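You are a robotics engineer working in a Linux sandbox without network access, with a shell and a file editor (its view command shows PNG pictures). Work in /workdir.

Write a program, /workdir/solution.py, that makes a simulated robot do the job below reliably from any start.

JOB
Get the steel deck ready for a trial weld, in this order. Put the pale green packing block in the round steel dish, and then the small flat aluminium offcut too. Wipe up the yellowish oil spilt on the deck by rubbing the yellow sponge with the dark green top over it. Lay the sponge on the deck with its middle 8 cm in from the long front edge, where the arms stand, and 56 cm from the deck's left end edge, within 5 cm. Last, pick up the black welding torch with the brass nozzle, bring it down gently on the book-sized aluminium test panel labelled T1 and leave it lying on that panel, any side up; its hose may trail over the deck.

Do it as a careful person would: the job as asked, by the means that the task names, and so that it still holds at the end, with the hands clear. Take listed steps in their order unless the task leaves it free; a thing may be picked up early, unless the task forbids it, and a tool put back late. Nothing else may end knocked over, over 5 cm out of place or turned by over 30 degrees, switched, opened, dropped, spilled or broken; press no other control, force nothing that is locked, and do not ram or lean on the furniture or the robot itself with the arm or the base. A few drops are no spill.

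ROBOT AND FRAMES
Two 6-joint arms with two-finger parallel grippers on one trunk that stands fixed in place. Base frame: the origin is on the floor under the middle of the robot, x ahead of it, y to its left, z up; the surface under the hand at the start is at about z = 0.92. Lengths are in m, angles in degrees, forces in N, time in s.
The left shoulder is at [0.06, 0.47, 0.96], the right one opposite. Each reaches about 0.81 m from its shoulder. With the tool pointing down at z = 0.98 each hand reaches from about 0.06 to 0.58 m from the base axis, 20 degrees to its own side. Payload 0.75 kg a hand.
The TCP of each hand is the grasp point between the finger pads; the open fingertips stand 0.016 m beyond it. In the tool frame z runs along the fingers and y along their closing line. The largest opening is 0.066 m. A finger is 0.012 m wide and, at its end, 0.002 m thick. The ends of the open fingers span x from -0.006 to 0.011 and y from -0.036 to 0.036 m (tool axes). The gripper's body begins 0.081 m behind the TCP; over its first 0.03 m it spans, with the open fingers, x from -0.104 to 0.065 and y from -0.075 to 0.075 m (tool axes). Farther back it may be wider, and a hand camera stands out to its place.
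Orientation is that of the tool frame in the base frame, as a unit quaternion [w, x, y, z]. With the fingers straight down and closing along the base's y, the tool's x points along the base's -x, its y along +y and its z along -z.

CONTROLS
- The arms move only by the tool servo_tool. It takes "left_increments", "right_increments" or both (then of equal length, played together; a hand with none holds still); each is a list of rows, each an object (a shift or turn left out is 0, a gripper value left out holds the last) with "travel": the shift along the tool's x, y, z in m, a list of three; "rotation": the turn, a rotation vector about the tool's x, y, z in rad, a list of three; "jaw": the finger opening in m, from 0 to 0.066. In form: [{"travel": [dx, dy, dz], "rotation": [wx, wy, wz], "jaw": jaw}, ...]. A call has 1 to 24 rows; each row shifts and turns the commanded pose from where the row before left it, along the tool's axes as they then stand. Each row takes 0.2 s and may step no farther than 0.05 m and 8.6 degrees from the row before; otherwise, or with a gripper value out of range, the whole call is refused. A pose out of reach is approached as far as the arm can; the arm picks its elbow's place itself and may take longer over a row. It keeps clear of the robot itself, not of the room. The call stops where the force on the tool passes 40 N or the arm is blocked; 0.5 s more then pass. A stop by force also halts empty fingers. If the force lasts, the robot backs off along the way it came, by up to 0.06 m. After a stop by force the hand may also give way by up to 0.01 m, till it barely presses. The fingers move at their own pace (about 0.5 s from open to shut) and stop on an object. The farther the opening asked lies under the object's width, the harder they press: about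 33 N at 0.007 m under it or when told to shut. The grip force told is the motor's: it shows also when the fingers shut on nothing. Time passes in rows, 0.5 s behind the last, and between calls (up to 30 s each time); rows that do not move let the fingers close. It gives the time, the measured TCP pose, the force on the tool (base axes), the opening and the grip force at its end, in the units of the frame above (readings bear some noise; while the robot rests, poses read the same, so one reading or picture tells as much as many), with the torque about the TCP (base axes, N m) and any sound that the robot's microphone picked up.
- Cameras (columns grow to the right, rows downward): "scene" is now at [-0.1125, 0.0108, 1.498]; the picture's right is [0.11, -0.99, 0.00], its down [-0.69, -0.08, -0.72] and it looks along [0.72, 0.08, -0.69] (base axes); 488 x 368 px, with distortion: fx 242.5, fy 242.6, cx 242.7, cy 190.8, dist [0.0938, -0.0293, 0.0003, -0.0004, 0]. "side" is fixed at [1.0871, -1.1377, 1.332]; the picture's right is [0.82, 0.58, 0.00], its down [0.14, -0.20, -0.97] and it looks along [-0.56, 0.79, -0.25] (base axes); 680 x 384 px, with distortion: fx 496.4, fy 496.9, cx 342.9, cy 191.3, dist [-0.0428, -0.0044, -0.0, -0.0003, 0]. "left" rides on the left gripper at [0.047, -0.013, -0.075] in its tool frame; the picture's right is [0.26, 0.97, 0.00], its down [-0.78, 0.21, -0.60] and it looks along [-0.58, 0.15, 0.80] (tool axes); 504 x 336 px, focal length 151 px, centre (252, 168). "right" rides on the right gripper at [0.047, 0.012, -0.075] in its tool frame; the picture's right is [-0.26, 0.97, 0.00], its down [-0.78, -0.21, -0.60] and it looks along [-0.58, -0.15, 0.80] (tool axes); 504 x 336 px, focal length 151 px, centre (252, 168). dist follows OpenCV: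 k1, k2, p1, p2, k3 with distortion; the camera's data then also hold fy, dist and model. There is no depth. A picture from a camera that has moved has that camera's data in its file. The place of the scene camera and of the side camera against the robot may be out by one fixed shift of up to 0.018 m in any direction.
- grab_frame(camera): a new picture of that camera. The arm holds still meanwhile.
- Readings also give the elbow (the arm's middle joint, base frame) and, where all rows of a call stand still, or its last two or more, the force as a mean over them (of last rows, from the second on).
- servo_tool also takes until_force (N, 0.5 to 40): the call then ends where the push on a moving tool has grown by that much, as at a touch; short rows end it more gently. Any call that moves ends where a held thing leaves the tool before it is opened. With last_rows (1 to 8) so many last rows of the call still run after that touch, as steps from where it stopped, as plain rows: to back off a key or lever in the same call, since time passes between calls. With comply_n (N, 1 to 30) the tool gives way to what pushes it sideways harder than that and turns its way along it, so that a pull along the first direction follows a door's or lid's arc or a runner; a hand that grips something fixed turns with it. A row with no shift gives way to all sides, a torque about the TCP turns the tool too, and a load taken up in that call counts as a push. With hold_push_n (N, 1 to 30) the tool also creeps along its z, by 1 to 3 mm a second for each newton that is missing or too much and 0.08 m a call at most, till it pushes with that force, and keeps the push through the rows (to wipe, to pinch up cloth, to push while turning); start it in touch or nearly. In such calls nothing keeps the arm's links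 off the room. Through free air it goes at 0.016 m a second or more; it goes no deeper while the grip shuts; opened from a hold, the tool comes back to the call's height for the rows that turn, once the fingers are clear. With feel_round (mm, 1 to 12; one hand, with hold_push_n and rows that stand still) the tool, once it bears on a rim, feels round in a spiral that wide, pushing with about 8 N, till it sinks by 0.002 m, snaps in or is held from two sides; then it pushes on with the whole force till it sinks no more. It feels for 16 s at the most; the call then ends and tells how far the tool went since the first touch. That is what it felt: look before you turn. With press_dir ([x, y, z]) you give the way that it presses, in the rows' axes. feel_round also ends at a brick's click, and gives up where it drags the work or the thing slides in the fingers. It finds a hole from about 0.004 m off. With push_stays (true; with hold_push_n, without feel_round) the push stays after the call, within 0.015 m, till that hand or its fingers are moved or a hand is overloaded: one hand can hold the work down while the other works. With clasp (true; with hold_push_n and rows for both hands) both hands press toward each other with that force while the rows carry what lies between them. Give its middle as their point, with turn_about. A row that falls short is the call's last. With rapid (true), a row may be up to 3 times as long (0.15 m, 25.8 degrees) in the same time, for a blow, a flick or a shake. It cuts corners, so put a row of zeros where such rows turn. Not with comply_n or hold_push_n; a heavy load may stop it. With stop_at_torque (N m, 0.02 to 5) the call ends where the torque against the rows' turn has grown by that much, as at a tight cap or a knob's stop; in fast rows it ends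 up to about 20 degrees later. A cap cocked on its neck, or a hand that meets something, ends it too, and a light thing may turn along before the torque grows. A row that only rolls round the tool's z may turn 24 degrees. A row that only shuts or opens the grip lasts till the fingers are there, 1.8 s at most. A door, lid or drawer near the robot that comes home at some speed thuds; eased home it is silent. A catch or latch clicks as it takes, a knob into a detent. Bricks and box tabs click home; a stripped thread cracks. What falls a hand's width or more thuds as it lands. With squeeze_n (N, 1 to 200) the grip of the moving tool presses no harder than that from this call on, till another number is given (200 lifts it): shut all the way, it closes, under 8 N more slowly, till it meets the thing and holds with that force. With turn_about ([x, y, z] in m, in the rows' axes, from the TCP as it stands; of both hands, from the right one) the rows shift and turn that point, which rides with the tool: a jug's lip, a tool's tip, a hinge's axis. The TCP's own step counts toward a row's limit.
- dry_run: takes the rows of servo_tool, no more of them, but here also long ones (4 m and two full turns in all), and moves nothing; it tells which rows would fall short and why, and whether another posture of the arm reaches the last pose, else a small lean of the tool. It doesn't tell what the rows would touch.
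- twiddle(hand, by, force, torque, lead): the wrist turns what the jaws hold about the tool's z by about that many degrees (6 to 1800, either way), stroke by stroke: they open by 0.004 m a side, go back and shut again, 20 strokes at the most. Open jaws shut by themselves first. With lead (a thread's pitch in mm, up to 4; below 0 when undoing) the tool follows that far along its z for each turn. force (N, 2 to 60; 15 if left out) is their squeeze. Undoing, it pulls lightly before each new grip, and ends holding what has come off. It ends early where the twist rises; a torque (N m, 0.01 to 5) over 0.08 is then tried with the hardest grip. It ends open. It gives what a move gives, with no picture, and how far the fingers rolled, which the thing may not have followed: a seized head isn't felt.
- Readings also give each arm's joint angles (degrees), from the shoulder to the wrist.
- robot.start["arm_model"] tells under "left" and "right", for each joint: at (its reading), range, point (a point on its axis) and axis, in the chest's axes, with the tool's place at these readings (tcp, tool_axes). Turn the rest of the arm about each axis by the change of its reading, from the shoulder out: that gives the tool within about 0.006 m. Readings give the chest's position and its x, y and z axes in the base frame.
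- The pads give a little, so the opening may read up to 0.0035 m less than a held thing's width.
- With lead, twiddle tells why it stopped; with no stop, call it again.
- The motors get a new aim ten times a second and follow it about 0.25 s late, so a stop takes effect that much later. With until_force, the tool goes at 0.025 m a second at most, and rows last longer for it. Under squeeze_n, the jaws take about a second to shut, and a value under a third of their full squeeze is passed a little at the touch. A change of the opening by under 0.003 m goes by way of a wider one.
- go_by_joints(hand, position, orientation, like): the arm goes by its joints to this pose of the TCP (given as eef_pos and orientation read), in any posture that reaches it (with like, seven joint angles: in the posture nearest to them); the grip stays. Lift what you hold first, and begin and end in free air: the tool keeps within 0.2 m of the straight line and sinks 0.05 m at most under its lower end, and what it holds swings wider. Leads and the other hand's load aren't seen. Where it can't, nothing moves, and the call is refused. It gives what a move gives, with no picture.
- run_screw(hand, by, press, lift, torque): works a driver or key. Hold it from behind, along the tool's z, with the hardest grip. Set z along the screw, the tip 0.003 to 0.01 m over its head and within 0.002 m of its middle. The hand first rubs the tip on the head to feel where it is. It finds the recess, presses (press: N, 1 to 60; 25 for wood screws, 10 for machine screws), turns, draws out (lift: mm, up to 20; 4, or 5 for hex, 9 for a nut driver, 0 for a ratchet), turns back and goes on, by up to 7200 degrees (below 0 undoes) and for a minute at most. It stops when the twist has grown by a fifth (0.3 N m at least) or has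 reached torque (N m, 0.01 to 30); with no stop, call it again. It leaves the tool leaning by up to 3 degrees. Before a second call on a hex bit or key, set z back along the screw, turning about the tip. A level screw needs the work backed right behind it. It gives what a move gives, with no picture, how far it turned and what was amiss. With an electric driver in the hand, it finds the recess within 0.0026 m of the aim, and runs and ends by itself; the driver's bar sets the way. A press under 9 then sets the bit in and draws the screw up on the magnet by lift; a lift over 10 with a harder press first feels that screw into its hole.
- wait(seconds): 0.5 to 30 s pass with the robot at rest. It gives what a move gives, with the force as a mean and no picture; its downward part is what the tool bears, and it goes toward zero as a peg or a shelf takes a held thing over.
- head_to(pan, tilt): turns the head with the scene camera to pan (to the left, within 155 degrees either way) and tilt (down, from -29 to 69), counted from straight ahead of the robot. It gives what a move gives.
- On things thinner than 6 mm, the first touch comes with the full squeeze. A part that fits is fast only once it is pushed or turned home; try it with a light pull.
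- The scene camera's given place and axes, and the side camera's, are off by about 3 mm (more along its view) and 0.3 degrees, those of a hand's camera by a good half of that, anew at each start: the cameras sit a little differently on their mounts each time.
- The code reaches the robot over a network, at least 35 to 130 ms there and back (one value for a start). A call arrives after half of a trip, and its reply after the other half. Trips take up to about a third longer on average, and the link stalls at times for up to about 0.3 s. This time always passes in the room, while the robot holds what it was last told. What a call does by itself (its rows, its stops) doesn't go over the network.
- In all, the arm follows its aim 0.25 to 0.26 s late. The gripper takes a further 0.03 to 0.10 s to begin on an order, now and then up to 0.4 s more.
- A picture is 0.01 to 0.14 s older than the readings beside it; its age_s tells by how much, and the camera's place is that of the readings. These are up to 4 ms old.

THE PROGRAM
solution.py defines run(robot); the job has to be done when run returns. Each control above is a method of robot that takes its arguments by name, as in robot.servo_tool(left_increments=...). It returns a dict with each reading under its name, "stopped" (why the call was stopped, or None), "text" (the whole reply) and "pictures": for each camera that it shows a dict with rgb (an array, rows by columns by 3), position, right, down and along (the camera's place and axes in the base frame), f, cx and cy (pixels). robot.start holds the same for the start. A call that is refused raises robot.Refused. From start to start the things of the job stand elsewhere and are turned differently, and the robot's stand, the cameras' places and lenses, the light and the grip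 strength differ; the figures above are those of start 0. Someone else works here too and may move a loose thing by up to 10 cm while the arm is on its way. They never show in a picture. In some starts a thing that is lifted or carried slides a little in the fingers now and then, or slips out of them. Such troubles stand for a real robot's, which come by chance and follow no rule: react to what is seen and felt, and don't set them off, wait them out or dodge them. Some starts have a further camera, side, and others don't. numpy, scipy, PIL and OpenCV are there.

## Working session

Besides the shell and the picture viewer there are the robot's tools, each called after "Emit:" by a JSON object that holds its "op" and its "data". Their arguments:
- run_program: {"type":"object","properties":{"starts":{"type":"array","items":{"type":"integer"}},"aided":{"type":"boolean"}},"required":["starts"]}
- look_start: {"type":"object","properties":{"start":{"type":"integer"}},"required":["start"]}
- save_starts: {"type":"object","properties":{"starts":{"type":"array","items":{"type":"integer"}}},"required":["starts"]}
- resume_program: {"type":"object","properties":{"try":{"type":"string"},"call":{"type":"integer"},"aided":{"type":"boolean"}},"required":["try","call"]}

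Start 0 reads:
clock: 0.0
left_eef_pos: [0.2795, 0.0798, 1.1151]
left_orientation: [-0.003, 0.001, 1.0, 0.005]
left_contact_force: [-0.4, 0.5, -0.6]
left_torque: [-0.01, 0.01, -0.04]
left_gripper_width: 0.066
left_grasp_force: 0.0
left_joint angles: [60.6, 21.8, 0.0, 49.0, 0.1, 109.9, 60.5]
left_elbow: [0.1421, 0.3249, 1.216]
right_eef_pos: [0.2583, -0.1318, 1.1153]
right_orientation: [-0.003, -0.001, 1.0, -0.005]
right_contact_force: [-0.8, -0.6, 0.0]
right_torque: [0.0, -0.06, -0.04]
right_gripper_width: 0.066
right_grasp_force: 0.1
right_joint angles: [59.6, 8.3, 0.0, 68.9, 0.0, 103.5, 59.5]
right_elbow: [0.111, -0.382, 1.2481]
chest position: [0.0, -0.0, 0.9601]
chest axes: [[1.0, -0.0002, 0.0], [0.0002, 1.0, 0.0], [0.0, 0.0, 1.0]]
head pan, tilt: [6.5, 44.0]
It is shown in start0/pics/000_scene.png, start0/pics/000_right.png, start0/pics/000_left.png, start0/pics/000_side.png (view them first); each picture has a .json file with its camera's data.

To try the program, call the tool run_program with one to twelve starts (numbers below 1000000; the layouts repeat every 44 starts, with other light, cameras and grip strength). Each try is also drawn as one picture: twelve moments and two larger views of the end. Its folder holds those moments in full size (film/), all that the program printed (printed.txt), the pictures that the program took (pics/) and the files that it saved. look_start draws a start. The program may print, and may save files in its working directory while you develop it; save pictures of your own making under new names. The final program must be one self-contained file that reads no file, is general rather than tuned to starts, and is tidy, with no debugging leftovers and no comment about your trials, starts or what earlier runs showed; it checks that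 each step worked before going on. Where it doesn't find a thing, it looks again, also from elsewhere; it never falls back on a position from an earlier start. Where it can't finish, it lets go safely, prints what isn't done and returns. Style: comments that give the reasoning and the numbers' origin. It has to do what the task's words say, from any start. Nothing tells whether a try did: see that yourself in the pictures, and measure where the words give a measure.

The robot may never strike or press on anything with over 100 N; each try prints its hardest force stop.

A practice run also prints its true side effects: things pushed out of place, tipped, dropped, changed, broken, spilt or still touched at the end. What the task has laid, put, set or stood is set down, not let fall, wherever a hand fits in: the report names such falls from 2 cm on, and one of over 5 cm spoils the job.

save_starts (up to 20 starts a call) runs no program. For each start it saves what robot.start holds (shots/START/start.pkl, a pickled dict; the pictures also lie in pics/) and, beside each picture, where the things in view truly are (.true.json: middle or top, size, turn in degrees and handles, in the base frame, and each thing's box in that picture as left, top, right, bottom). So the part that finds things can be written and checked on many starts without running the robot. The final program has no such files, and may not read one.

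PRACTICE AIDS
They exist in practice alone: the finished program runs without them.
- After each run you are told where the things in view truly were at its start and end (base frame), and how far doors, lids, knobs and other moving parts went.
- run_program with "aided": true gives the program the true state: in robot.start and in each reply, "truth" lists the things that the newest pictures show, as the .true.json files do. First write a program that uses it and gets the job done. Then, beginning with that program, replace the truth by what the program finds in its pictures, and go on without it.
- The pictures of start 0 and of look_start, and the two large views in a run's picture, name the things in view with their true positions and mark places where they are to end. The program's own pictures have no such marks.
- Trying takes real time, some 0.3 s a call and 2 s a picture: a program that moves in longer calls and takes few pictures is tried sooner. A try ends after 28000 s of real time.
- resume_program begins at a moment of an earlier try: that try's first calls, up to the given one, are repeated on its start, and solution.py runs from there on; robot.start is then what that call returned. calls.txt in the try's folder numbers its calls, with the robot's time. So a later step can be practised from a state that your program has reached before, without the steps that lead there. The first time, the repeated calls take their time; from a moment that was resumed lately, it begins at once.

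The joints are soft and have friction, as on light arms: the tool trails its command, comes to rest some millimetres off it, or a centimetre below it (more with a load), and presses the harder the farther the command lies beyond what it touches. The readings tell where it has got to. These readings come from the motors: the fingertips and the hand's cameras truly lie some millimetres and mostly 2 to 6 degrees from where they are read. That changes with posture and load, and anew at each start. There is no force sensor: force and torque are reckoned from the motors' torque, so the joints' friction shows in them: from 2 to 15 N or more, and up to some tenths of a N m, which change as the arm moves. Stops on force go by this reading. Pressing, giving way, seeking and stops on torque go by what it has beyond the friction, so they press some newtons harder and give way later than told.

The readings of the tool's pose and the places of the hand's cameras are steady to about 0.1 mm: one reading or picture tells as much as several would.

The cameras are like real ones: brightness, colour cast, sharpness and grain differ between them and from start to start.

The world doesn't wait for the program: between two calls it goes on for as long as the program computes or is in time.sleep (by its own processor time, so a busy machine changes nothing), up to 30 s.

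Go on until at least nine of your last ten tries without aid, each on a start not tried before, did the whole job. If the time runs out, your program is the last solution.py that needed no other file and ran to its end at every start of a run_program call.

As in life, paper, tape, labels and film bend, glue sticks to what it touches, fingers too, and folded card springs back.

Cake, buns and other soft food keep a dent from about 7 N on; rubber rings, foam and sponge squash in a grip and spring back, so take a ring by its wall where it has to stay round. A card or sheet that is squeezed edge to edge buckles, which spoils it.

```bash
cd /workdir; ls -laR . | head -50; cat start0/pics/*.json; nproc; free -g; python3 -c "import cv2, scipy, numpy; print(cv2.__version__, scipy.__version__, numpy.__version__)"; pip list 2>/dev/null
```

```text
.:
total 16
drwxr-xr-x  4 agent agent 4096 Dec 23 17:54 .
drwxr-xr-x 22 root  root  4096 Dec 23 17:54 ..
drwxr-xr-x  2 agent agent 4096 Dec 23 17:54 pics
drwxr-xr-x  3 agent agent 4096 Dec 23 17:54 start0

./pics:
total 8
drwxr-xr-x 2 agent agent 4096 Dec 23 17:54 .
drwxr-xr-x 4 agent agent 4096 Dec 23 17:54 ..

./start0:
total 12
drwxr-xr-x 3 agent agent 4096 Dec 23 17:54 .
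drwxr-xr-x 4 agent agent 4096 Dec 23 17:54 ..
drwxr-xr-x 2 agent agent 4096 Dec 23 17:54 pics

./start0/pics:
total 1116
drwxr-xr-x 2 agent agent   4096 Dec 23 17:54 .
drwxr-xr-x 3 agent agent   4096 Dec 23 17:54 ..
-rw-r--r-- 1 agent agent    196 Jan  1  1970 000_left.json
-rw-r--r-- 1 agent agent 269967 Jan  1  1970 000_left.png
-rw-r--r-- 1 agent agent    201 Jan  1  1970 000_right.json
-rw-r--r-- 1 agent agent 233839 Jan  1  1970 000_right.png
-rw-r--r-- 1 agent agent    277 Jan  1  1970 000_scene.json
-rw-r--r-- 1 agent agent 280161 Jan  1  1970 000_scene.png
-rw-r--r-- 1 agent agent    274 Jan  1  1970 000_side.json
-rw-r--r-- 1 agent agent 326246 Jan  1  1970 000_side.png
{"position": [0.2332, 0.0666, 1.1897], "right": [-0.2545, 0.967, 0.0127], "down": [0.7806, 0.1977, 0.593], "along": [0.5708, 0.1608, -0.8051], "f": 150.8, "cx": 252.0, "cy": 168.0, "age_s": 0.092}{"position": [0.2115, -0.1183, 1.1912], "right": [0.2544, 0.9671, -0.0113], "down": [0.7788, -0.1979, 0.5951], "along": [0.5734, -0.1601, -0.8035], "f": 150.8, "cx": 252.0, "cy": 168.0, "age_s": 0.107}{"position": [-0.1125, 0.0108, 1.498], "right": [0.1128, -0.9936, 0.0], "down": [-0.6898, -0.0783, -0.7198], "along": [0.7152, 0.0812, -0.6942], "f": 242.5, "cx": 242.7, "cy": 190.8, "fy": 242.6, "dist": [0.0938, -0.0293, 0.0003, -0.0004, 0], "model": "radial", "age_s": 0.093}{"position": [1.0871, -1.1377, 1.332], "right": [0.816, 0.5781, 0.0], "down": [0.1427, -0.2014, -0.9691], "along": [-0.5602, 0.7907, -0.2468], "f": 496.4, "cx": 342.9, "cy": 191.3, "fy": 496.9, "dist": [-0.0428, -0.0044, -0.0, -0.0003, 0], "model": "radial", "age_s": 0.107}2
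               total        used        free      shared  buff/cache   available
Mem:               3           0           3           0           0           3
Swap:              0           0           0
4.12.0 1.16.1 2.3.5
```

View /workdir/start0/pics/000_scene.png

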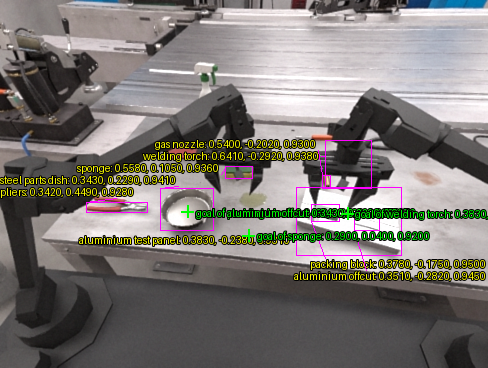

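View /workdir/start0/pics/000_side.png

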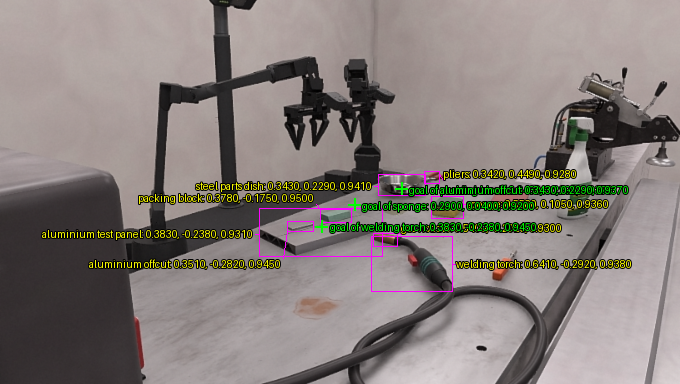

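View /workdir/start0/pics/000_left.png

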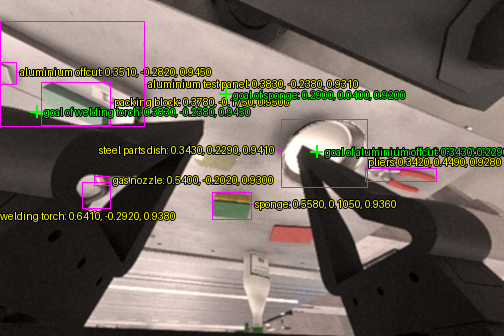

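View /workdir/start0/pics/000_right.png

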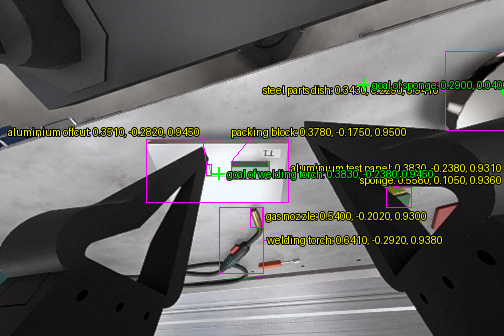

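Emit:
{"op": "save_starts", "data": {"starts": [0,1,2,3,4,5,6,7,8,9,10,11,12,13,14,15,16,17,18,19]}}

```text
shots/0: start.pkl, pics/000_scene.true.json, pics/000_right.true.json, pics/000_left.true.json, pics/000_side.true.json
shots/1: start.pkl, pics/000_scene.true.json, pics/000_right.true.json, pics/000_left.true.json, pics/000_side.true.json
shots/2: start.pkl, pics/000_scene.true.json, pics/000_right.true.json, pics/000_left.true.json, pics/000_side.true.json
shots/3: start.pkl, pics/000_scene.true.json, pics/000_right.true.json, pics/000_left.true.json, pics/000_side.true.json
shots/4: start.pkl, pics/000_scene.true.json, pics/000_right.true.json, pics/000_left.true.json, pics/000_side.true.json
shots/5: start.pkl, pics/000_scene.true.json, pics/000_right.true.json, pics/000_left.true.json, pics/000_side.true.json
shots/6: start.pkl, pics/000_scene.true.json, pics/000_right.true.json, pics/000_left.true.json, pics/000_side.true.json
shots/7: start.pkl, pics/000_scene.true.json, pics/000_right.true.json, pics/000_left.true.json, pics/000_side.true.json
shots/8: start.pkl, pics/000_scene.true.json, pics/000_right.true.json, pics/000_left.true.json, pics/000_side.true.json
shots/9: start.pkl, pics/000_scene.true.json, pics/000_right.true.json, pics/000_left.true.json, pics/000_side.true.json
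shots/10: start.pkl, pics/000_scene.true.json, pics/000_right.true.json, pics/000_left.true.json, pics/000_side.true.json
shots/11: start.pkl, pics/000_scene.true.json, pics/000_right.true.json, pics/000_left.true.json, pics/000_side.true.json
shots/12: start.pkl, pics/000_scene.true.json, pics/000_right.true.json, pics/000_left.true.json, pics/000_side.true.json
shots/13: start.pkl, pics/000_scene.true.json, pics/000_right.true.json, pics/000_left.true.json, pics/000_side.true.json
shots/14: start.pkl, pics/000_scene.true.json, pics/000_right.true.json, pics/000_left.true.json, pics/000_side.true.json
shots/15: start.pkl, pics/000_scene.true.json, pics/000_right.true.json, pics/000_left.true.json, pics/000_side.true.json
shots/16: start.pkl, pics/000_scene.true.json, pics/000_right.true.json, pics/000_left.true.json, pics/000_side.true.json
shots/17: start.pkl, pics/000_scene.true.json, pics/000_right.true.json, pics/000_left.true.json, pics/000_side.true.json
shots/18: start.pkl, pics/000_scene.true.json, pics/000_right.true.json, pics/000_left.true.json, pics/000_side.true.json
shots/19: start.pkl, pics/000_scene.true.json, pics/000_right.true.json, pics/000_left.true.json, pics/000_side.true.json
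```

```bash
cd /workdir; ls shots/0 shots/0/pics; cat shots/0/pics/000_scene.true.json; echo; python3 -c "
import pickle
d=pickle.load(open('shots/0/start.pkl','rb'))
for k,v in d.items():
    if k=='pictures':
        for c,p in v.items(): print(c,{a:(b if a!='rgb' else b.shape) for a,b in p.items()})
    else: print(k,':',v)
"
```

```text
shots/0:
pics
start.pkl

shots/0/pics:
000_left.json
000_left.png
000_left.true.json
000_right.json
000_right.png
000_right.true.json
000_scene.json
000_scene.png
000_scene.true.json
000_side.json
000_side.png
000_side.true.json
{"time_s": 0.0, "things": [{"name": "packing block", "centre": [0.378, -0.175, 0.95], "size": [0.072, 0.04, 0.016], "yaw": -104.0, "tilt": 0, "foot_top_z": [0.942, 0.958], "box": [311, 204, 339, 221]}, {"name": "steel parts dish", "centre": [0.343, 0.229, 0.941], "size": [0.15, 0.146, 0.042], "yaw": 168.0, "tilt": 0, "foot_top_z": [0.92, 0.962], "box": [160, 188, 213, 230]}, {"name": "aluminium offcut", "centre": [0.351, -0.282, 0.945], "size": [0.06, 0.024, 0.006], "yaw": -104.0, "tilt": 0, "foot_top_z": [0.942, 0.948], "box": [354, 217, 379, 230]}, {"name": "sponge", "centre": [0.558, 0.105, 0.936], "corners": [[0.594, 0.065, 0.937], [0.582, 0.153, 0.949], [0.522, 0.145, 0.923], [0.534, 0.056, 0.923]], "top_z": 0.952, "box": [225, 166, 252, 178]}, {"name": "steel deck", "top": [0.57, -0.15, 0.92], "size": [1.4, 0.64], "yaw": -90.0}, {"name": "welding torch", "centre": [0.641, -0.292, 0.938], "size": [0.203, 0.038, 0.276], "yaw": -90.0, "tilt": 92, "foot_top_z": [0.909, 0.966], "handles": [[0.707, -0.316, 0.941]], "box": [325, 140, 371, 188]}, {"name": "aluminium test panel", "centre": [0.383, -0.238, 0.931], "size": [0.26, 0.15, 0.022], "yaw": -104.0, "tilt": 0, "foot_top_z": [0.92, 0.942], "box": [296, 187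, 401, 255]}, {"name": "gas nozzle", "centre": [0.54, -0.202, 0.93], "size": [0.022, 0.022, 0.056], "yaw": -90.0, "tilt": 92, "foot_top_z": [0.917, 0.942], "box": [322, 175, 330, 188]}, {"name": "pliers", "centre": [0.342, 0.449, 0.928], "size": [0.173, 0.04, 0.016], "yaw": -90.0, "tilt": 1, "foot_top_z": [0.918, 0.937], "handles": [[0.35, 0.489, 0.927]], "box": [86, 202, 147, 212]}]}
stopped : None
text : clock: 0.0
left_eef_pos: [0.2795, 0.0798, 1.1151]
left_orientation: [-0.003, 0.001, 1.0, 0.005]
left_contact_force: [-0.4, 0.5, -0.6]
left_torque: [-0.01, 0.01, -0.04]
left_gripper_width: 0.066
left_grasp_force: 0.0
left_joint angles: [60.6, 21.8, 0.0, 49.0, 0.1, 109.9, 60.5]
left_elbow: [0.1421, 0.3249, 1.216]
right_eef_pos: [0.2583, -0.1318, 1.1153]
right_orientation: [-0.003, -0.001, 1.0, -0.005]
right_contact_force: [-0.8, -0.6, 0.0]
right_torque: [0.0, -0.06, -0.04]
right_gripper_width: 0.066
right_grasp_force: 0.1
right_joint angles: [59.6, 8.3, 0.0, 68.9, 0.0, 103.5, 59.5]
right_elbow: [0.111, -0.382, 1.2481]
chest position: [0.0, -0.0, 0.9601]
chest axes: [[1.0, -0.0002, 0.0], [0.0002, 1.0, 0.0], [0.0, 0.0, 1.0]]
head pan, tilt: [6.5, 44.0]
clock : 0.0
left_eef_pos : [0.2795, 0.0798, 1.1151]
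left_orientation : [-0.003, 0.001, 1.0, 0.005]
left_contact_force : [-0.4, 0.5, -0.6]
left_torque : [-0.01, 0.01, -0.04]
left_gripper_width : 0.066
left_grasp_force : 0.0
left_joint angles : [60.6, 21.8, 0.0, 49.0, 0.1, 109.9, 60.5]
left_elbow : [0.1421, 0.3249, 1.216]
right_eef_pos : [0.2583, -0.1318, 1.1153]
right_orientation : [-0.003, -0.001, 1.0, -0.005]
right_contact_force : [-0.8, -0.6, 0.0]
right_torque : [0.0, -0.06, -0.04]
right_gripper_width : 0.066
right_grasp_force : 0.1
right_joint angles : [59.6, 8.3, 0.0, 68.9, 0.0, 103.5, 59.5]
right_elbow : [0.111, -0.382, 1.2481]
chest position : [0.0, -0.0, 0.9601]
chest axes : [[1.0, -0.0002, 0.0], [0.0002, 1.0, 0.0], [0.0, 0.0, 1.0]]
head pan, tilt : [6.5, 44.0]
scene {'position': array([-0.1125,  0.0108,  1.498 ]), 'right': array([ 0.1128, -0.9936,  0.    ]), 'down': array([-0.6898, -0.0783, -0.7198]), 'along': array([ 0.7152,  0.0812, -0.6942]), 'f': 242.5, 'cx': 242.7, 'cy': 190.8, 'fy': 242.6, 'dist': array([ 0.0938, -0.0293,  0.0003, -0.0004,  0.    ]), 'model': 'radial', 'age_s': 0.093, 'rgb': (368, 488, 3)}
right {'position': array([ 0.2115, -0.1183,  1.1912]), 'right': array([ 0.2544,  0.9671, -0.0113]), 'down': array([ 0.7788, -0.1979,  0.5951]), 'along': array([ 0.5734, -0.1601, -0.8035]), 'f': 150.8, 'cx': 252.0, 'cy': 168.0, 'age_s': 0.107, 'rgb': (336, 504, 3)}
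left {'position': array([0.2332, 0.0666, 1.1897]), 'right': array([-0.2545,  0.967 ,  0.0127]), 'down': array([0.7806, 0.1977, 0.593 ]), 'along': array([ 0.5708,  0.1608, -0.8051]), 'f': 150.8, 'cx': 252.0, 'cy': 168.0, 'age_s': 0.092, 'rgb': (336, 504, 3)}
side {'position': array([ 1.0871, -1.1377,  1.332 ]), 'right': array([0.816 , 0.5781, 0.    ]), 'down': array([ 0.1427, -0.2014, -0.9691]), 'along': array([-0.5602,  0.7907, -0.2468]), 'f': 496.4, 'cx': 342.9, 'cy': 191.3, 'fy': 496.9, 'dist': array([-0.0428, -0.0044, -0.    , -0.0003,  0.    ]), 'model': 'radial', 'age_s': 0.107, 'rgb': (384, 680, 3)}
arm_model : {'left': {'at': [60.61, 21.84, 0.0, 49.01, 0.12, 109.93, 60.53], 'range': [[-175.0, 175.0], [-104.0, 70.0], [0.0, 0.0], [2.0, 178.0], [-175.0, 175.0], [-105.0, 126.0], [-175.0, 175.0]], 'point': [[0.06, 0.47, -0.0481], [0.06, 0.47, 0.0], [0.06, 0.47, 0.0], [0.1419, 0.3246, 0.2563], [0.2346, 0.16, 0.3219], [0.281, 0.0776, 0.3547], [0.2801, 0.0788, 0.25]], 'axis': [[0.0, 0.0, -1.0], [0.8713, 0.4907, 0.0], [0.0, 0.0, 0.0], [0.8713, 0.4907, 0.0], [-0.4636, 0.8231, -0.328], [0.8717, 0.4901, -0.002], [0.0084, -0.0109, 0.9999]], 'slides': [False, False, False, False, False, False, False], 'tcp': [0.2794, 0.0798, 0.155], 'tool_axes': [[-1.0, 0.0013, 0.0077], [0.0014, 0.9999, 0.0109], [-0.0076, 0.0109, -0.9999]]}, 'right': {'at': [59.65, 8.25, 0.0, 68.88, -0.03, 103.53, 59.51], 'range': [[-175.0, 175.0], [-104.0, 70.0], [0.0, 0.0], [2.0, 178.0], [-175.0, 175.0], [-105.0, 126.0], [-175.0, 175.0]], 'point': [[0.06, -0.47, -0.0481], [0.06, -0.47, 0.0], [0.06, -0.47, 0.0], [0.1115, -0.382, 0.2883], [0.2101, -0.2137, 0.3329], [0.2593, -0.1296, 0.3552], [0.2588, -0.1307, 0.2504]], 'axis': [[0.0, 0.0, 1.0], [-0.8629, 0.5053, 0.0], [0.0, 0.0, 0.0], [-0.8629, 0.5053, 0.0], [0.4926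, 0.8413, 0.2228], [-0.8629, 0.5054, -0.0006], [-0.0053, -0.0103, -0.9999]], 'slides': [False, False, False, False, False, False, False], 'tcp': [0.2583, -0.1317, 0.1554], 'tool_axes': [[-1.0, -0.0015, 0.0045], [-0.0016, 0.9999, -0.0103], [-0.0045, -0.0103, -0.9999]]}}
```

Emit:
{"op": "save_starts", "data": {"starts": [20,21,22,23,24,25,26,27,28,29,30,31,32,33,34,35,36,37,38,39]}}

```text
shots/20: start.pkl, pics/000_scene.true.json, pics/000_right.true.json, pics/000_left.true.json, pics/000_side.true.json
shots/21: start.pkl, pics/000_scene.true.json, pics/000_right.true.json, pics/000_left.true.json, pics/000_side.true.json
shots/22: start.pkl, pics/000_scene.true.json, pics/000_right.true.json, pics/000_left.true.json, pics/000_side.true.json
shots/23: start.pkl, pics/000_scene.true.json, pics/000_right.true.json, pics/000_left.true.json, pics/000_side.true.json
shots/24: start.pkl, pics/000_scene.true.json, pics/000_right.true.json, pics/000_left.true.json, pics/000_side.true.json
shots/25: start.pkl, pics/000_scene.true.json, pics/000_right.true.json, pics/000_left.true.json, pics/000_side.true.json
shots/26: start.pkl, pics/000_scene.true.json, pics/000_right.true.json, pics/000_left.true.json, pics/000_side.true.json
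shots/27: start.pkl, pics/000_scene.true.json, pics/000_right.true.json, pics/000_left.true.json, pics/000_side.true.json
shots/28: start.pkl, pics/000_scene.true.json, pics/000_right.true.json, pics/000_left.true.json, pics/000_side.true.json
shots/29: start.pkl, pics/000_scene.true.json, pics/000_right.true.json, pics/000_left.true.json, pics/000_side.true.json
shots/30: start.pkl, pics/000_scene.true.json, pics/000_right.true.json, pics/000_left.true.json, pics/000_side.true.json
shots/31: start.pkl, pics/000_scene.true.json, pics/000_right.true.json, pics/000_left.true.json, pics/000_side.true.json
shots/32: start.pkl, pics/000_scene.true.json, pics/000_right.true.json, pics/000_left.true.json, pics/000_side.true.json
shots/33: start.pkl, pics/000_scene.true.json, pics/000_right.true.json, pics/000_left.true.json, pics/000_side.true.json
shots/34: start.pkl, pics/000_scene.true.json, pics/000_right.true.json, pics/000_left.true.json, pics/000_side.true.json
shots/35: start.pkl, pics/000_scene.true.json, pics/000_right.true.json, pics/000_left.true.json, pics/000_side.true.json
shots/36: start.pkl, pics/000_scene.true.json, pics/000_right.true.json, pics/000_left.true.json, pics/000_side.true.json
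shots/37: start.pkl, pics/000_scene.true.json, pics/000_right.true.json, pics/000_left.true.json, pics/000_side.true.json
shots/38: start.pkl, pics/000_scene.true.json, pics/000_right.true.json, pics/000_left.true.json, pics/000_side.true.json
shots/39: start.pkl, pics/000_scene.true.json, pics/000_right.true.json, pics/000_left.true.json, pics/000_side.true.json
```

Emit:
{"op": "save_starts", "data": {"starts": [40,41,42,43]}}

```text
shots/40: start.pkl, pics/000_scene.true.json, pics/000_right.true.json, pics/000_left.true.json, pics/000_side.true.json
shots/41: start.pkl, pics/000_scene.true.json, pics/000_right.true.json, pics/000_left.true.json, pics/000_side.true.json
shots/42: start.pkl, pics/000_scene.true.json, pics/000_right.true.json, pics/000_left.true.json, pics/000_side.true.json
shots/43: start.pkl, pics/000_scene.true.json, pics/000_right.true.json, pics/000_left.true.json, pics/000_side.true.json
```

```bash
cd /workdir; cat > tab.py <<'E'
import json,glob,pickle
for s in range(44):
    th={}
    for f in glob.glob(f'shots/{s}/pics/*.true.json'):
        for t in json.load(open(f))['things']: th[t['name']]=t
    d=pickle.load(open(f'shots/{s}/start.pkl','rb'))
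    def c(n):
        t=th.get(n)
        if not t: return n+':-'
        return f"{n.split()[-1][:5]} {t.get('centre',t.get('top'))} {t.get('yaw','')}"
    print(s,*[c(n) for n in ['steel deck','packing block','aluminium offcut','aluminium test panel','steel parts dish','sponge','welding torch','gas nozzle']], sep=' | ')
    print('     ',[ (n,t.get('centre',t.get('top'))) for n,t in th.items() if n not in ['steel deck','packing block','aluminium offcut','aluminium test panel','steel parts dish','sponge','welding torch','gas nozzle']], d['head pan, tilt'], d['pictures']['scene']['position'], d['pictures']['scene']['f'], list(d['pictures']))
E
python3 tab.py
```

```text
0 | deck [0.57, -0.15, 0.92] -90.0 | block [0.378, -0.175, 0.95] -104.0 | offcu [0.351, -0.282, 0.945] -104.0 | panel [0.383, -0.238, 0.931] -104.0 | dish [0.343, 0.229, 0.941] 168.0 | spong [0.558, 0.105, 0.936]  | torch [0.641, -0.292, 0.938] -90.0 | nozzl [0.54, -0.202, 0.93] -90.0
      [('pliers', [0.342, 0.449, 0.928])] [6.5, 44.0] [-0.1125  0.0108  1.498 ] 242.5 ['scene', 'right', 'left', 'side']
1 | deck [0.57, -0.15, 0.92] -90.0 | block [0.348, -0.242, 0.95] 78.0 | offcu [0.371, -0.134, 0.945] 78.0 | panel [0.341, -0.179, 0.931] 78.0 | dish [0.298, 0.216, 0.941] 154.0 | spong [0.522, 0.339, 0.936]  | torch [0.641, -0.292, 0.938] -90.0 | nozzl [0.541, -0.201, 0.93] -90.0
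      [('pliers', [0.342, 0.449, 0.928])] [10.3, 51.0] [-0.121   0.0157  1.4869] 222.8 ['scene', 'right', 'left', 'side']
2 | deck [0.62, -0.3, 0.92] -90.0 | block [0.47, -0.479, 0.95] 91.0 | offcu [0.468, -0.369, 0.945] 91.0 | panel [0.449, -0.419, 0.931] 91.0 | dish [0.355, 0.084, 0.941] -162.0 | spong [0.59, -0.011, 0.936]  | torch [0.691, -0.442, 0.938] -90.0 | nozzl [0.59, -0.352, 0.93] -90.0
      [('pliers', [0.392, 0.299, 0.928])] [-4.3, 47.1] [-0.1154 -0.0068  1.4929] 208.1 ['scene', 'right', 'left', 'side']
3 | deck [0.62, -0.3, 0.92] -90.0 | block [0.325, -0.389, 0.95] 20.0 | offcu [0.429, -0.352, 0.945] 20.0 | panel [0.375, -0.35, 0.931] 20.0 | dish [0.385, 0.108, 0.941] -166.0 | spong [0.636, -0.002, 0.936]  | torch [0.691, -0.442, 0.938] -90.0 | nozzl [0.591, -0.351, 0.93] -90.0
      [('pliers', [0.392, 0.299, 0.928]), ('torch trigger', [0.713, -0.452, 0.939])] [-6.3, 51.5] [-0.1208 -0.0094  1.486 ] 218.4 ['scene', 'right', 'left', 'side']
4 | deck [0.57, -0.3, 0.92] -90.0 | block [0.354, -0.273, 0.95] -103.0 | offcu [0.329, -0.38, 0.945] -103.0 | panel [0.36, -0.336, 0.931] -103.0 | dish [0.307, 0.084, 0.941] 159.0 | spong [0.475, 0.109, 0.936]  | torch [0.641, -0.442, 0.938] -90.0 | nozzl [0.541, -0.351, 0.93] -90.0
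      [('pliers', [0.342, 0.299, 0.928]), ('torch trigger', [0.663, -0.452, 0.939])] [-4.8, 48.9] [-0.1175 -0.0076  1.49  ] 245.0 ['scene', 'right', 'left', 'side']
5 | deck [0.57, -0.2, 0.92] -90.0 | block [0.36, -0.225, 0.95] -90.0 | offcu [0.36, -0.335, 0.945] -90.0 | panel [0.38, -0.285, 0.931] -90.0 | dish [0.291, 0.18, 0.941] 113.0 | spong [0.516, 0.221, 0.936]  | torch [0.641, -0.342, 0.938] -90.0 | nozzl [0.54, -0.252, 0.93] -90.0
      [('pliers', [0.342, 0.399, 0.928]), ('torch trigger', [0.662, -0.353, 0.939])] [4.0, 46.5] [-0.1148  0.0065  1.4938] 203.2 ['scene', 'right', 'left', 'side']
6 | deck [0.57, -0.15, 0.92] -90.0 | block [0.379, -0.315, 0.95] 83.0 | offcu [0.392, -0.206, 0.945] 83.0 | panel [0.366, -0.253, 0.931] 83.0 | dish [0.291, 0.233, 0.941] -91.0 | spong [0.469, 0.275, 0.936]  | torch [0.641, -0.292, 0.938] -90.0 | nozzl [0.54, -0.202, 0.93] -90.0
      [('torch trigger', [0.662, -0.303, 0.939]), ('pliers', [0.342, 0.449, 0.928])] [8.0, 40.4] [-0.1095  0.0136  1.504 ] 191.7 ['scene', 'right', 'left', 'side']
7 | deck [0.57, -0.15, 0.92] -90.0 | block [0.37, -0.268, 0.95] -83.0 | offcu [0.383, -0.377, 0.945] -83.0 | panel [0.397, -0.325, 0.931] -83.0 | dish [0.34, 0.25, 0.941] -6.0 | spong [0.543, 0.116, 0.936]  | torch [0.641, -0.292, 0.938] -90.0 | nozzl [0.54, -0.202, 0.93] -90.0
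      [('pliers', [0.342, 0.449, 0.928]), ('torch trigger', [0.662, -0.303, 0.939])] [3.8, 46.0] [-0.1142  0.0062  1.4947] 204.8 ['scene', 'right', 'left', 'side']
8 | deck [0.57, -0.05, 0.92] -90.0 | block [0.314, -0.224, 0.95] 97.0 | offcu [0.301, -0.115, 0.945] 97.0 | panel [0.287, -0.167, 0.931] 97.0 | dish [0.297, 0.3, 0.941] -84.0 | spong [0.532, 0.336, 0.936]  | torch [0.641, -0.192, 0.938] -90.0 | nozzl [0.541, -0.101, 0.93] -90.0
      [('pliers', [0.342, 0.549, 0.928]), ('torch trigger', [0.663, -0.202, 0.939])] [13.3, 45.8] [-0.1162  0.0214  1.495 ] 190.0 ['scene', 'right', 'left', 'side']
9 | deck [0.57, -0.05, 0.92] -90.0 | block [0.353, -0.078, 0.95] -108.0 | offcu [0.32, -0.182, 0.945] -108.0 | panel [0.354, -0.141, 0.931] -108.0 | dish [0.3, 0.346, 0.941] 68.0 | spong [0.478, 0.341, 0.936]  | torch [0.641, -0.192, 0.938] -90.0 | gas nozzle:-
      [('pliers', [0.342, 0.549, 0.928]), ('scouring pad', [0.66, 0.44, 0.925]), ('brass earth block', [0.506, -0.79, 0.958]), ('rubber pad', [0.5, -0.79, 0.923])] [15.7, 43.6] [-0.115   0.0258  1.4987] 193.8 ['scene', 'right', 'left', 'side']
10 | deck [0.57, -0.25, 0.92] -90.0 | block [0.369, -0.35, 0.95] -120.0 | offcu [0.314, -0.445, 0.945] -120.0 | panel [0.356, -0.412, 0.931] -120.0 | dish [0.309, 0.139, 0.941] 78.0 | spong [0.517, 0.07, 0.936]  | torch [0.641, -0.392, 0.938] -90.0 | nozzl [0.54, -0.302, 0.93] -90.0
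      [('pliers', [0.342, 0.349, 0.928]), ('torch trigger', [0.662, -0.403, 0.939]), ('scouring pad', [0.66, 0.24, 0.925])] [-4.3, 45.6] [-0.1138 -0.007   1.4953] 199.3 ['scene', 'right', 'left', 'side']
11 | deck [0.57, -0.15, 0.92] -90.0 | block [0.347, -0.242, 0.95] 110.0 | offcu [0.31, -0.138, 0.945] 110.0 | panel [0.308, -0.192, 0.931] 110.0 | dish [0.287, 0.202, 0.941] -90.0 | spong [0.487, 0.296, 0.936]  | torch [0.641, -0.292, 0.938] -90.0 | nozzl [0.541, -0.201, 0.93] -90.0
      [('pliers', [0.342, 0.449, 0.928])] [10.9, 45.6] [-0.1153  0.0178  1.4953] 195.4 ['scene', 'right', 'left', 'side']
12 | deck [0.62, -0.2, 0.92] -90.0 | block [0.44, -0.193, 0.95] -164.0 | offcu [0.334, -0.222, 0.945] -164.0 | panel [0.388, -0.228, 0.931] -164.0 | dish [0.401, 0.196, 0.941] 92.0 | spong [0.548, 0.209, 0.936]  | torch [0.691, -0.342, 0.938] -90.0 | gas nozzle:-
      [('brass earth block', [0.556, -0.94, 0.958]), ('rubber pad', [0.55, -0.94, 0.923]), ('pliers', [0.392, 0.399, 0.928])] [4.8, 52.4] [-0.1216  0.0071  1.4847] 202.6 ['scene', 'right', 'left', 'side']
13 | deck [0.62, -0.1, 0.92] -90.0 | block [0.339, -0.162, 0.95] -78.0 | offcu [0.362, -0.269, 0.945] -78.0 | panel [0.371, -0.216, 0.931] -78.0 | dish [0.377, 0.296, 0.941] 171.0 | spong [0.594, 0.185, 0.936]  | torch [0.691, -0.242, 0.938] -90.0 | nozzl [0.591, -0.151, 0.93] -90.0
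      [] [8.3, 46.7] [-0.1158  0.0134  1.4935] 185.4 ['scene', 'right', 'left', 'side']
14 | deck [0.57, -0.25, 0.92] -90.0 | block [0.364, -0.252, 0.95] -115.0 | offcu [0.318, -0.352, 0.945] -115.0 | panel [0.357, -0.315, 0.931] -115.0 | dish [0.296, 0.083, 0.941] 172.0 | spong [0.436, 0.051, 0.936]  | torch [0.641, -0.392, 0.938] -90.0 | nozzl [0.541, -0.301, 0.93] -90.0
      [('pliers', [0.342, 0.349, 0.928]), ('scouring pad', [0.66, 0.24, 0.925]), ('torch trigger', [0.663, -0.402, 0.939])] [-2.1, 42.8] [-0.1109 -0.0035  1.4999] 246.0 ['scene', 'right', 'left', 'side']
15 | deck [0.57, -0.15, 0.92] -90.0 | block [0.346, -0.173, 0.95] -92.0 | offcu [0.343, -0.283, 0.945] -92.0 | panel [0.364, -0.234, 0.931] -92.0 | dish [0.323, 0.204, 0.941] -116.0 | spong [0.474, 0.278, 0.936]  | torch [0.641, -0.292, 0.938] -90.0 | nozzl [0.54, -0.202, 0.93] -90.0
      [('pliers', [0.342, 0.449, 0.928]), ('torch trigger', [0.662, -0.303, 0.939])] [4.1, 49.9] [-0.1185  0.0063  1.4885] 183.9 ['scene', 'right', 'left', 'side']
16 | deck [0.62, -0.1, 0.92] -90.0 | block [0.428, -0.189, 0.95] 77.0 | offcu [0.453, -0.082, 0.945] 77.0 | panel [0.422, -0.126, 0.931] 77.0 | dish [0.431, 0.262, 0.941] -106.0 | spong [0.636, 0.214, 0.936]  | torch [0.691, -0.242, 0.938] -90.0 | nozzl [0.591, -0.151, 0.93] -90.0
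      [] [12.7, 45.2] [-0.1154  0.0207  1.496 ] 235.8 ['scene', 'right', 'left', 'side']
17 | deck [0.57, -0.3, 0.92] -90.0 | block [0.403, -0.366, 0.95] 87.0 | offcu [0.408, -0.256, 0.945] 87.0 | panel [0.386, -0.305, 0.931] 87.0 | dish [0.313, 0.092, 0.941] 170.0 | spong [0.526, 0.141, 0.936]  | torch [0.641, -0.442, 0.938] -90.0 | nozzl [0.541, -0.351, 0.93] -90.0
      [('pliers', [0.342, 0.299, 0.928])] [2.0, 42.5] [-0.1105  0.0034  1.5005] 223.9 ['scene', 'right', 'left', 'side']
18 | deck [0.57, -0.3, 0.92] -90.0 | block [0.345, -0.313, 0.95] -85.0 | offcu [0.356, -0.423, 0.945] -85.0 | panel [0.371, -0.371, 0.931] -85.0 | dish [0.308, 0.044, 0.941] -73.0 | spong [0.48, 0.05, 0.936]  | torch [0.641, -0.442, 0.938] -90.0 | nozzl [0.54, -0.352, 0.93] -90.0
      [('pliers', [0.342, 0.299, 0.928])] [-3.0, 52.4] [-0.1214 -0.0045  1.4847] 243.9 ['scene', 'right', 'left', 'side']
19 | deck [0.57, -0.2, 0.92] -90.0 | block [0.404, -0.365, 0.95] 87.0 | offcu [0.41, -0.255, 0.945] 87.0 | panel [0.387, -0.304, 0.931] 87.0 | dish [0.294, 0.141, 0.941] -105.0 | spong [0.461, 0.152, 0.936]  | torch [0.641, -0.342, 0.938] -90.0 | nozzl [0.54, -0.252, 0.93] -90.0
      [('torch trigger', [0.662, -0.353, 0.939]), ('pliers', [0.342, 0.399, 0.928])] [4.3, 43.2] [-0.1114  0.0072  1.4993] 206.5 ['scene', 'right', 'left', 'side']
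20 | deck [0.57, -0.25, 0.92] -90.0 | block [0.362, -0.256, 0.95] -113.0 | offcu [0.319, -0.357, 0.945] -113.0 | panel [0.357, -0.319, 0.931] -113.0 | dish [0.297, 0.115, 0.941] -121.0 | spong [0.504, 0.077, 0.936]  | torch [0.641, -0.392, 0.938] -90.0 | nozzl [0.541, -0.301, 0.93] -90.0
      [('pliers', [0.342, 0.349, 0.928]), ('torch trigger', [0.663, -0.402, 0.939])] [-0.2, 45.0] [-1.1300e-01 -3.0000e-04  1.4963e+00] 202.9 ['scene', 'right', 'left', 'side']
21 | deck [0.57, -0.15, 0.92] -90.0 | block [0.284, -0.236, 0.95] 23.0 | offcu [0.386, -0.193, 0.945] 23.0 | panel [0.332, -0.194, 0.931] 23.0 | dish [0.341, 0.237, 0.941] -129.0 | spong [0.514, 0.257, 0.936]  | torch [0.641, -0.292, 0.938] -90.0 | nozzl [0.541, -0.201, 0.93] -90.0
      [('pliers', [0.342, 0.449, 0.928])] [8.2, 43.3] [-0.1122  0.0137  1.4992] 218.4 ['scene', 'right', 'left', 'side']
22 | deck [0.57, -0.25, 0.92] -90.0 | block [0.261, -0.331, 0.95] -18.0 | offcu [0.365, -0.366, 0.945] -18.0 | panel [0.324, -0.331, 0.931] -18.0 | dish [0.308, 0.153, 0.941] -99.0 | spong [0.488, 0.17, 0.936]  | torch [0.641, -0.392, 0.938] -90.0 | nozzl [0.54, -0.302, 0.93] -90.0
      [('pliers', [0.342, 0.349, 0.928]), ('scouring pad', [0.66, 0.24, 0.925]), ('torch trigger', [0.662, -0.403, 0.939])] [-0.9, 50.4] [-1.1890e-01 -1.4000e-03  1.4877e+00] 235.2 ['scene', 'right', 'left', 'side']
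23 | deck [0.57, -0.25, 0.92] -90.0 | block [0.307, -0.363, 0.95] -57.0 | offcu [0.366, -0.455, 0.945] -57.0 | panel [0.356, -0.402, 0.931] -57.0 | dish [0.291, 0.164, 0.941] 179.0 | spong [0.511, 0.116, 0.936]  | torch [0.641, -0.392, 0.938] -90.0 | nozzl [0.54, -0.302, 0.93] -90.0
      [('pliers', [0.342, 0.349, 0.928]), ('torch trigger', [0.662, -0.403, 0.939]), ('scouring pad', [0.66, 0.24, 0.925])] [-4.0, 43.0] [-0.1113 -0.0067  1.4996] 198.5 ['scene', 'right', 'left', 'side']
24 | deck [0.57, -0.25, 0.92] -90.0 | block [0.338, -0.439, 0.95] 88.0 | offcu [0.343, -0.329, 0.945] 88.0 | panel [0.321, -0.378, 0.931] 88.0 | dish [0.298, 0.115, 0.941] -152.0 | spong [0.484, 0.232, 0.936]  | torch [0.641, -0.392, 0.938] -90.0 | nozzl [0.541, -0.301, 0.93] -90.0
      [('pliers', [0.342, 0.349, 0.928])] [-3.9, 45.3] [-0.1135 -0.0065  1.4957] 201.5 ['scene', 'right', 'left', 'side']
25 | deck [0.57, -0.25, 0.92] -90.0 | block [0.328, -0.209, 0.95] -91.0 | offcu [0.327, -0.319, 0.945] -91.0 | panel [0.347, -0.269, 0.931] -91.0 | dish [0.307, 0.106, 0.941] -150.0 | spong [0.521, 0.113, 0.936]  | torch [0.641, -0.392, 0.938] -90.0 | nozzl [0.541, -0.301, 0.93] -90.0
      [('pliers', [0.342, 0.349, 0.928]), ('scouring pad', [0.66, 0.24, 0.925]), ('torch trigger', [0.663, -0.402, 0.939])] [-0.3, 42.6] [-1.1060e-01 -6.0000e-04  1.5002e+00] 228.8 ['scene', 'right', 'left', 'side']
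26 | deck [0.57, -0.15, 0.92] -90.0 | block [0.328, -0.164, 0.95] -103.0 | offcu [0.305, -0.272, 0.945] -103.0 | panel [0.335, -0.227, 0.931] -103.0 | dish [0.296, 0.255, 0.941] -177.0 | spong [0.433, 0.166, 0.936]  | torch [0.641, -0.292, 0.938] -90.0 | nozzl [0.541, -0.201, 0.93] -90.0
      [('pliers', [0.342, 0.449, 0.928]), ('torch trigger', [0.663, -0.302, 0.939])] [7.6, 49.8] [-0.119   0.0118  1.4887] 212.1 ['scene', 'right', 'left', 'side']
27 | deck [0.57, -0.3, 0.92] -90.0 | block [0.296, -0.298, 0.95] -76.0 | offcu [0.323, -0.404, 0.945] -76.0 | panel [0.33, -0.351, 0.931] -76.0 | dish [0.293, 0.068, 0.941] -164.0 | spong [0.545, -0.017, 0.936]  | torch [0.641, -0.442, 0.938] -90.0 | nozzl [0.54, -0.352, 0.93] -90.0
      [('pliers', [0.342, 0.299, 0.928]), ('torch trigger', [0.662, -0.453, 0.939]), ('scouring pad', [0.66, 0.19, 0.925])] [-3.7, 46.9] [-0.1152 -0.0059  1.4931] 231.4 ['scene', 'right', 'left', 'side']
28 | deck [0.57, -0.15, 0.92] -90.0 | block [0.264, -0.219, 0.95] -8.0 | offcu [0.373, -0.235, 0.945] -8.0 | panel [0.326, -0.208, 0.931] -8.0 | dish [0.325, 0.234, 0.941] -57.0 | spong [0.503, 0.23, 0.936]  | torch [0.641, -0.292, 0.938] -90.0 | nozzl [0.54, -0.202, 0.93] -90.0
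      [('pliers', [0.342, 0.449, 0.928])] [7.3, 51.8] [-0.1213  0.011   1.4856] 199.4 ['scene', 'right', 'left', 'side']
29 | deck [0.57, -0.25, 0.92] -90.0 | block [0.283, -0.243, 0.95] -60.0 | offcu [0.339, -0.338, 0.945] -60.0 | panel [0.331, -0.285, 0.931] -60.0 | dish [0.335, 0.161, 0.941] -94.0 | spong [0.561, 0.074, 0.936]  | torch [0.641, -0.392, 0.938] -90.0 | nozzl [0.541, -0.301, 0.93] -90.0
      [('pliers', [0.342, 0.349, 0.928]), ('scouring pad', [0.66, 0.24, 0.925]), ('torch trigger', [0.663, -0.402, 0.939])] [-3.4, 46.3] [-0.1145 -0.0054  1.4942] 189.3 ['scene', 'right', 'left', 'side']
30 | deck [0.57, -0.3, 0.92] -90.0 | block [0.414, -0.48, 0.95] 93.0 | offcu [0.409, -0.37, 0.945] 93.0 | panel [0.391, -0.421, 0.931] 93.0 | dish [0.343, 0.053, 0.941] 97.0 | spong [0.505, 0.099, 0.936]  | torch [0.641, -0.442, 0.938] -90.0 | nozzl [0.54, -0.352, 0.93] -90.0
      [('pliers', [0.342, 0.299, 0.928])] [-6.2, 51.1] [-0.1202 -0.0094  1.4866] 188.5 ['scene', 'right', 'left', 'side']
31 | deck [0.57, -0.2, 0.92] -90.0 | block [0.376, -0.214, 0.95] -170.0 | offcu [0.268, -0.234, 0.945] -170.0 | panel [0.321, -0.245, 0.931] -170.0 | dish [0.318, 0.208, 0.941] -6.0 | spong [0.555, 0.096, 0.936]  | torch [0.641, -0.342, 0.938] -90.0 | nozzl [0.541, -0.251, 0.93] -90.0
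      [('pliers', [0.342, 0.399, 0.928])] [3.8, 45.7] [-0.1138  0.0061  1.4952] 219.5 ['scene', 'right', 'left', 'side']
32 | deck [0.57, -0.25, 0.92] -90.0 | block [0.37, -0.211, 0.95] -98.0 | offcu [0.354, -0.32, 0.945] -98.0 | panel [0.381, -0.273, 0.931] -98.0 | dish [0.284, 0.08, 0.941] -8.0 | spong [0.48, 0.1, 0.936]  | torch [0.641, -0.392, 0.938] -90.0 | nozzl [0.54, -0.302, 0.93] -90.0
      [('pliers', [0.342, 0.349, 0.928])] [2.8, 40.6] [-0.1088  0.0049  1.5037] 193.6 ['scene', 'right', 'left', 'side']
33 | deck [0.57, -0.15, 0.92] -90.0 | block [0.282, -0.132, 0.95] -99.0 | offcu [0.264, -0.24, 0.945] -99.0 | panel [0.292, -0.194, 0.931] -99.0 | dish [0.325, 0.216, 0.941] 87.0 | spong [0.483, 0.161, 0.936]  | torch [0.641, -0.292, 0.938] -90.0 | nozzl [0.541, -0.201, 0.93] -90.0
      [('pliers', [0.342, 0.449, 0.928])] [2.1, 50.9] [-0.1195  0.0033  1.487 ] 180.6 ['scene', 'right', 'left', 'side']
34 | deck [0.57, -0.15, 0.92] -90.0 | block [0.257, -0.331, 0.95] -4.0 | offcu [0.366, -0.34, 0.945] -4.0 | panel [0.318, -0.316, 0.931] -4.0 | dish [0.325, 0.248, 0.941] -33.0 | spong [0.501, 0.309, 0.936]  | torch [0.641, -0.292, 0.938] -90.0 | nozzl [0.54, -0.202, 0.93] -90.0
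      [('pliers', [0.342, 0.449, 0.928])] [0.9, 47.7] [-0.1158  0.0015  1.492 ] 184.3 ['scene', 'right', 'left', 'side']
35 | deck [0.57, -0.15, 0.92] -90.0 | block [0.318, -0.122, 0.95] -82.0 | offcu [0.333, -0.231, 0.945] -82.0 | panel [0.346, -0.179, 0.931] -82.0 | dish [0.311, 0.2, 0.941] 103.0 | spong [0.606, 0.187, 0.936]  | torch [0.641, -0.292, 0.938] -90.0 | nozzl [0.54, -0.202, 0.93] -90.0
      [('pliers', [0.342, 0.449, 0.928]), ('torch trigger', [0.662, -0.303, 0.939])] [7.8, 44.6] [-0.1134  0.0127  1.497 ] 242.9 ['scene', 'right', 'left', 'side']
36 | deck [0.57, -0.3, 0.92] -90.0 | block [0.296, -0.421, 0.95] -89.0 | offcu [0.298, -0.531, 0.945] -89.0 | panel [0.317, -0.481, 0.931] -89.0 | dish [0.335, 0.069, 0.941] 5.0 | spong [0.473, 0.133, 0.936]  | torch [0.641, -0.442, 0.938] -90.0 | nozzl [0.541, -0.351, 0.93] -90.0
      [('pliers', [0.342, 0.299, 0.928]), ('torch trigger', [0.663, -0.452, 0.939]), ('scouring pad', [0.66, 0.19, 0.925])] [-10.4, 47.4] [-0.1171 -0.0165  1.4924] 201.0 ['scene', 'right', 'left', 'side']
37 | deck [0.62, -0.1, 0.92] -90.0 | block [0.383, -0.301, 0.95] 67.0 | offcu [0.426, -0.2, 0.945] 67.0 | panel [0.388, -0.238, 0.931] 67.0 | dish [0.392, 0.244, 0.941] -92.0 | spong [0.549, 0.214, 0.936]  | torch [0.691, -0.242, 0.938] -90.0 | nozzl [0.591, -0.151, 0.93] -90.0
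      [('torch trigger', [0.713, -0.252, 0.939]), ('pliers', [0.392, 0.499, 0.928])] [8.3, 43.2] [-0.1122  0.0138  1.4993] 234.1 ['scene', 'right', 'left', 'side']
38 | deck [0.57, -0.15, 0.92] -90.0 | block [0.389, -0.282, 0.95] 177.0 | offcu [0.279, -0.275, 0.945] 177.0 | panel [0.328, -0.298, 0.931] 177.0 | dish [0.312, 0.265, 0.941] 84.0 | spong [0.579, 0.183, 0.936]  | torch [0.641, -0.292, 0.938] -90.0 | nozzl [0.54, -0.202, 0.93] -90.0
      [('pliers', [0.342, 0.449, 0.928])] [4.7, 55.3] [-0.1252  0.0068  1.4804] 226.0 ['scene', 'right', 'left', 'side']
39 | deck [0.62, -0.25, 0.92] -90.0 | block [0.401, -0.325, 0.95] -86.0 | offcu [0.408, -0.434, 0.945] -86.0 | panel [0.425, -0.383, 0.931] -86.0 | dish [0.341, 0.15, 0.941] 70.0 | spong [0.533, 0.07, 0.936]  | torch [0.691, -0.392, 0.938] -90.0 | nozzl [0.59, -0.302, 0.93] -90.0
      [('pliers', [0.392, 0.349, 0.928]), ('torch trigger', [0.712, -0.403, 0.939])] [-2.1, 46.0] [-0.114  -0.0033  1.4947] 221.4 ['scene', 'right', 'left', 'side']
40 | deck [0.57, -0.25, 0.92] -90.0 | block [0.387, -0.332, 0.95] 91.0 | offcu [0.385, -0.222, 0.945] 91.0 | panel [0.366, -0.272, 0.931] 91.0 | dish [0.308, 0.104, 0.941] 9.0 | spong [0.534, 0.1, 0.936]  | torch [0.641, -0.392, 0.938] -90.0 | nozzl [0.54, -0.302, 0.93] -90.0
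      [('pliers', [0.342, 0.349, 0.928])] [3.1, 46.6] [-0.1148  0.005   1.4936] 199.0 ['scene', 'right', 'left', 'side']
41 | deck [0.57, -0.15, 0.92] -90.0 | block [0.346, -0.269, 0.95] 60.0 | offcu [0.401, -0.174, 0.945] 60.0 | panel [0.359, -0.207, 0.931] 60.0 | dish [0.301, 0.241, 0.941] -120.0 | spong [0.476, 0.299, 0.936]  | torch [0.641, -0.292, 0.938] -90.0 | nozzl [0.541, -0.201, 0.93] -90.0
      [('pliers', [0.342, 0.449, 0.928])] [10.3, 46.6] [-0.1161  0.0166  1.4937] 187.2 ['scene', 'right', 'left', 'side']
42 | deck [0.57, -0.15, 0.92] -90.0 | block [0.295, -0.214, 0.95] -72.0 | offcu [0.329, -0.319, 0.945] -72.0 | panel [0.333, -0.265, 0.931] -72.0 | dish [0.357, 0.258, 0.941] -90.0 | spong [0.609, 0.179, 0.936]  | torch [0.641, -0.292, 0.938] -90.0 | nozzl [0.54, -0.202, 0.93] -90.0
      [('pliers', [0.342, 0.449, 0.928])] [3.8, 51.7] [-0.1206  0.0058  1.4858] 232.0 ['scene', 'right', 'left', 'side']
43 | deck [0.57, -0.25, 0.92] -90.0 | block [0.274, -0.219, 0.95] 1.0 | offcu [0.384, -0.217, 0.945] 1.0 | panel [0.334, -0.198, 0.931] 1.0 | dish [0.301, 0.119, 0.941] -95.0 | spong [0.448, 0.173, 0.936]  | torch [0.641, -0.392, 0.938] -90.0 | nozzl [0.541, -0.301, 0.93] -90.0
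      [('pliers', [0.342, 0.349, 0.928]), ('scouring pad', [0.66, 0.24, 0.925])] [2.2, 42.8] [-0.1109  0.0037  1.4999] 221.8 ['scene', 'right', 'left', 'side']
```

```bash
cd /workdir; cat > mont.py <<'E'
import sys,pickle,cv2,numpy as np
cam=sys.argv[1]; out=sys.argv[2]; cols=int(sys.argv[3]); ss=[int(a) for a in sys.argv[4:]]
ims=[]
for s in ss:
    d=pickle.load(open(f'shots/{s}/start.pkl','rb'))
    im=d['pictures'][cam]['rgb'][...,::-1].copy()
    cv2.putText(im,str(s),(5,20),0,0.7,(0,255,255),2)
    ims.append(im)
h=max(i.shape[0] for i in ims);w=max(i.shape[1] for i in ims)
ims=[cv2.copyMakeBorder(i,0,h-i.shape[0],0,w-i.shape[1],0) for i in ims]
while len(ims)%cols: ims.append(ims[0]*0)
cv2.imwrite(out,np.vstack([np.hstack(ims[i:i+cols]) for i in range(0,len(ims),cols)]))
E
mkdir -p v; python3 mont.py scene v/m1.png 3 0 1 2 3 4 5 6 7 8;  python3 mont.py side v/m2.png 2 0 1 2 3 4 5
```

```text
(no output)
```

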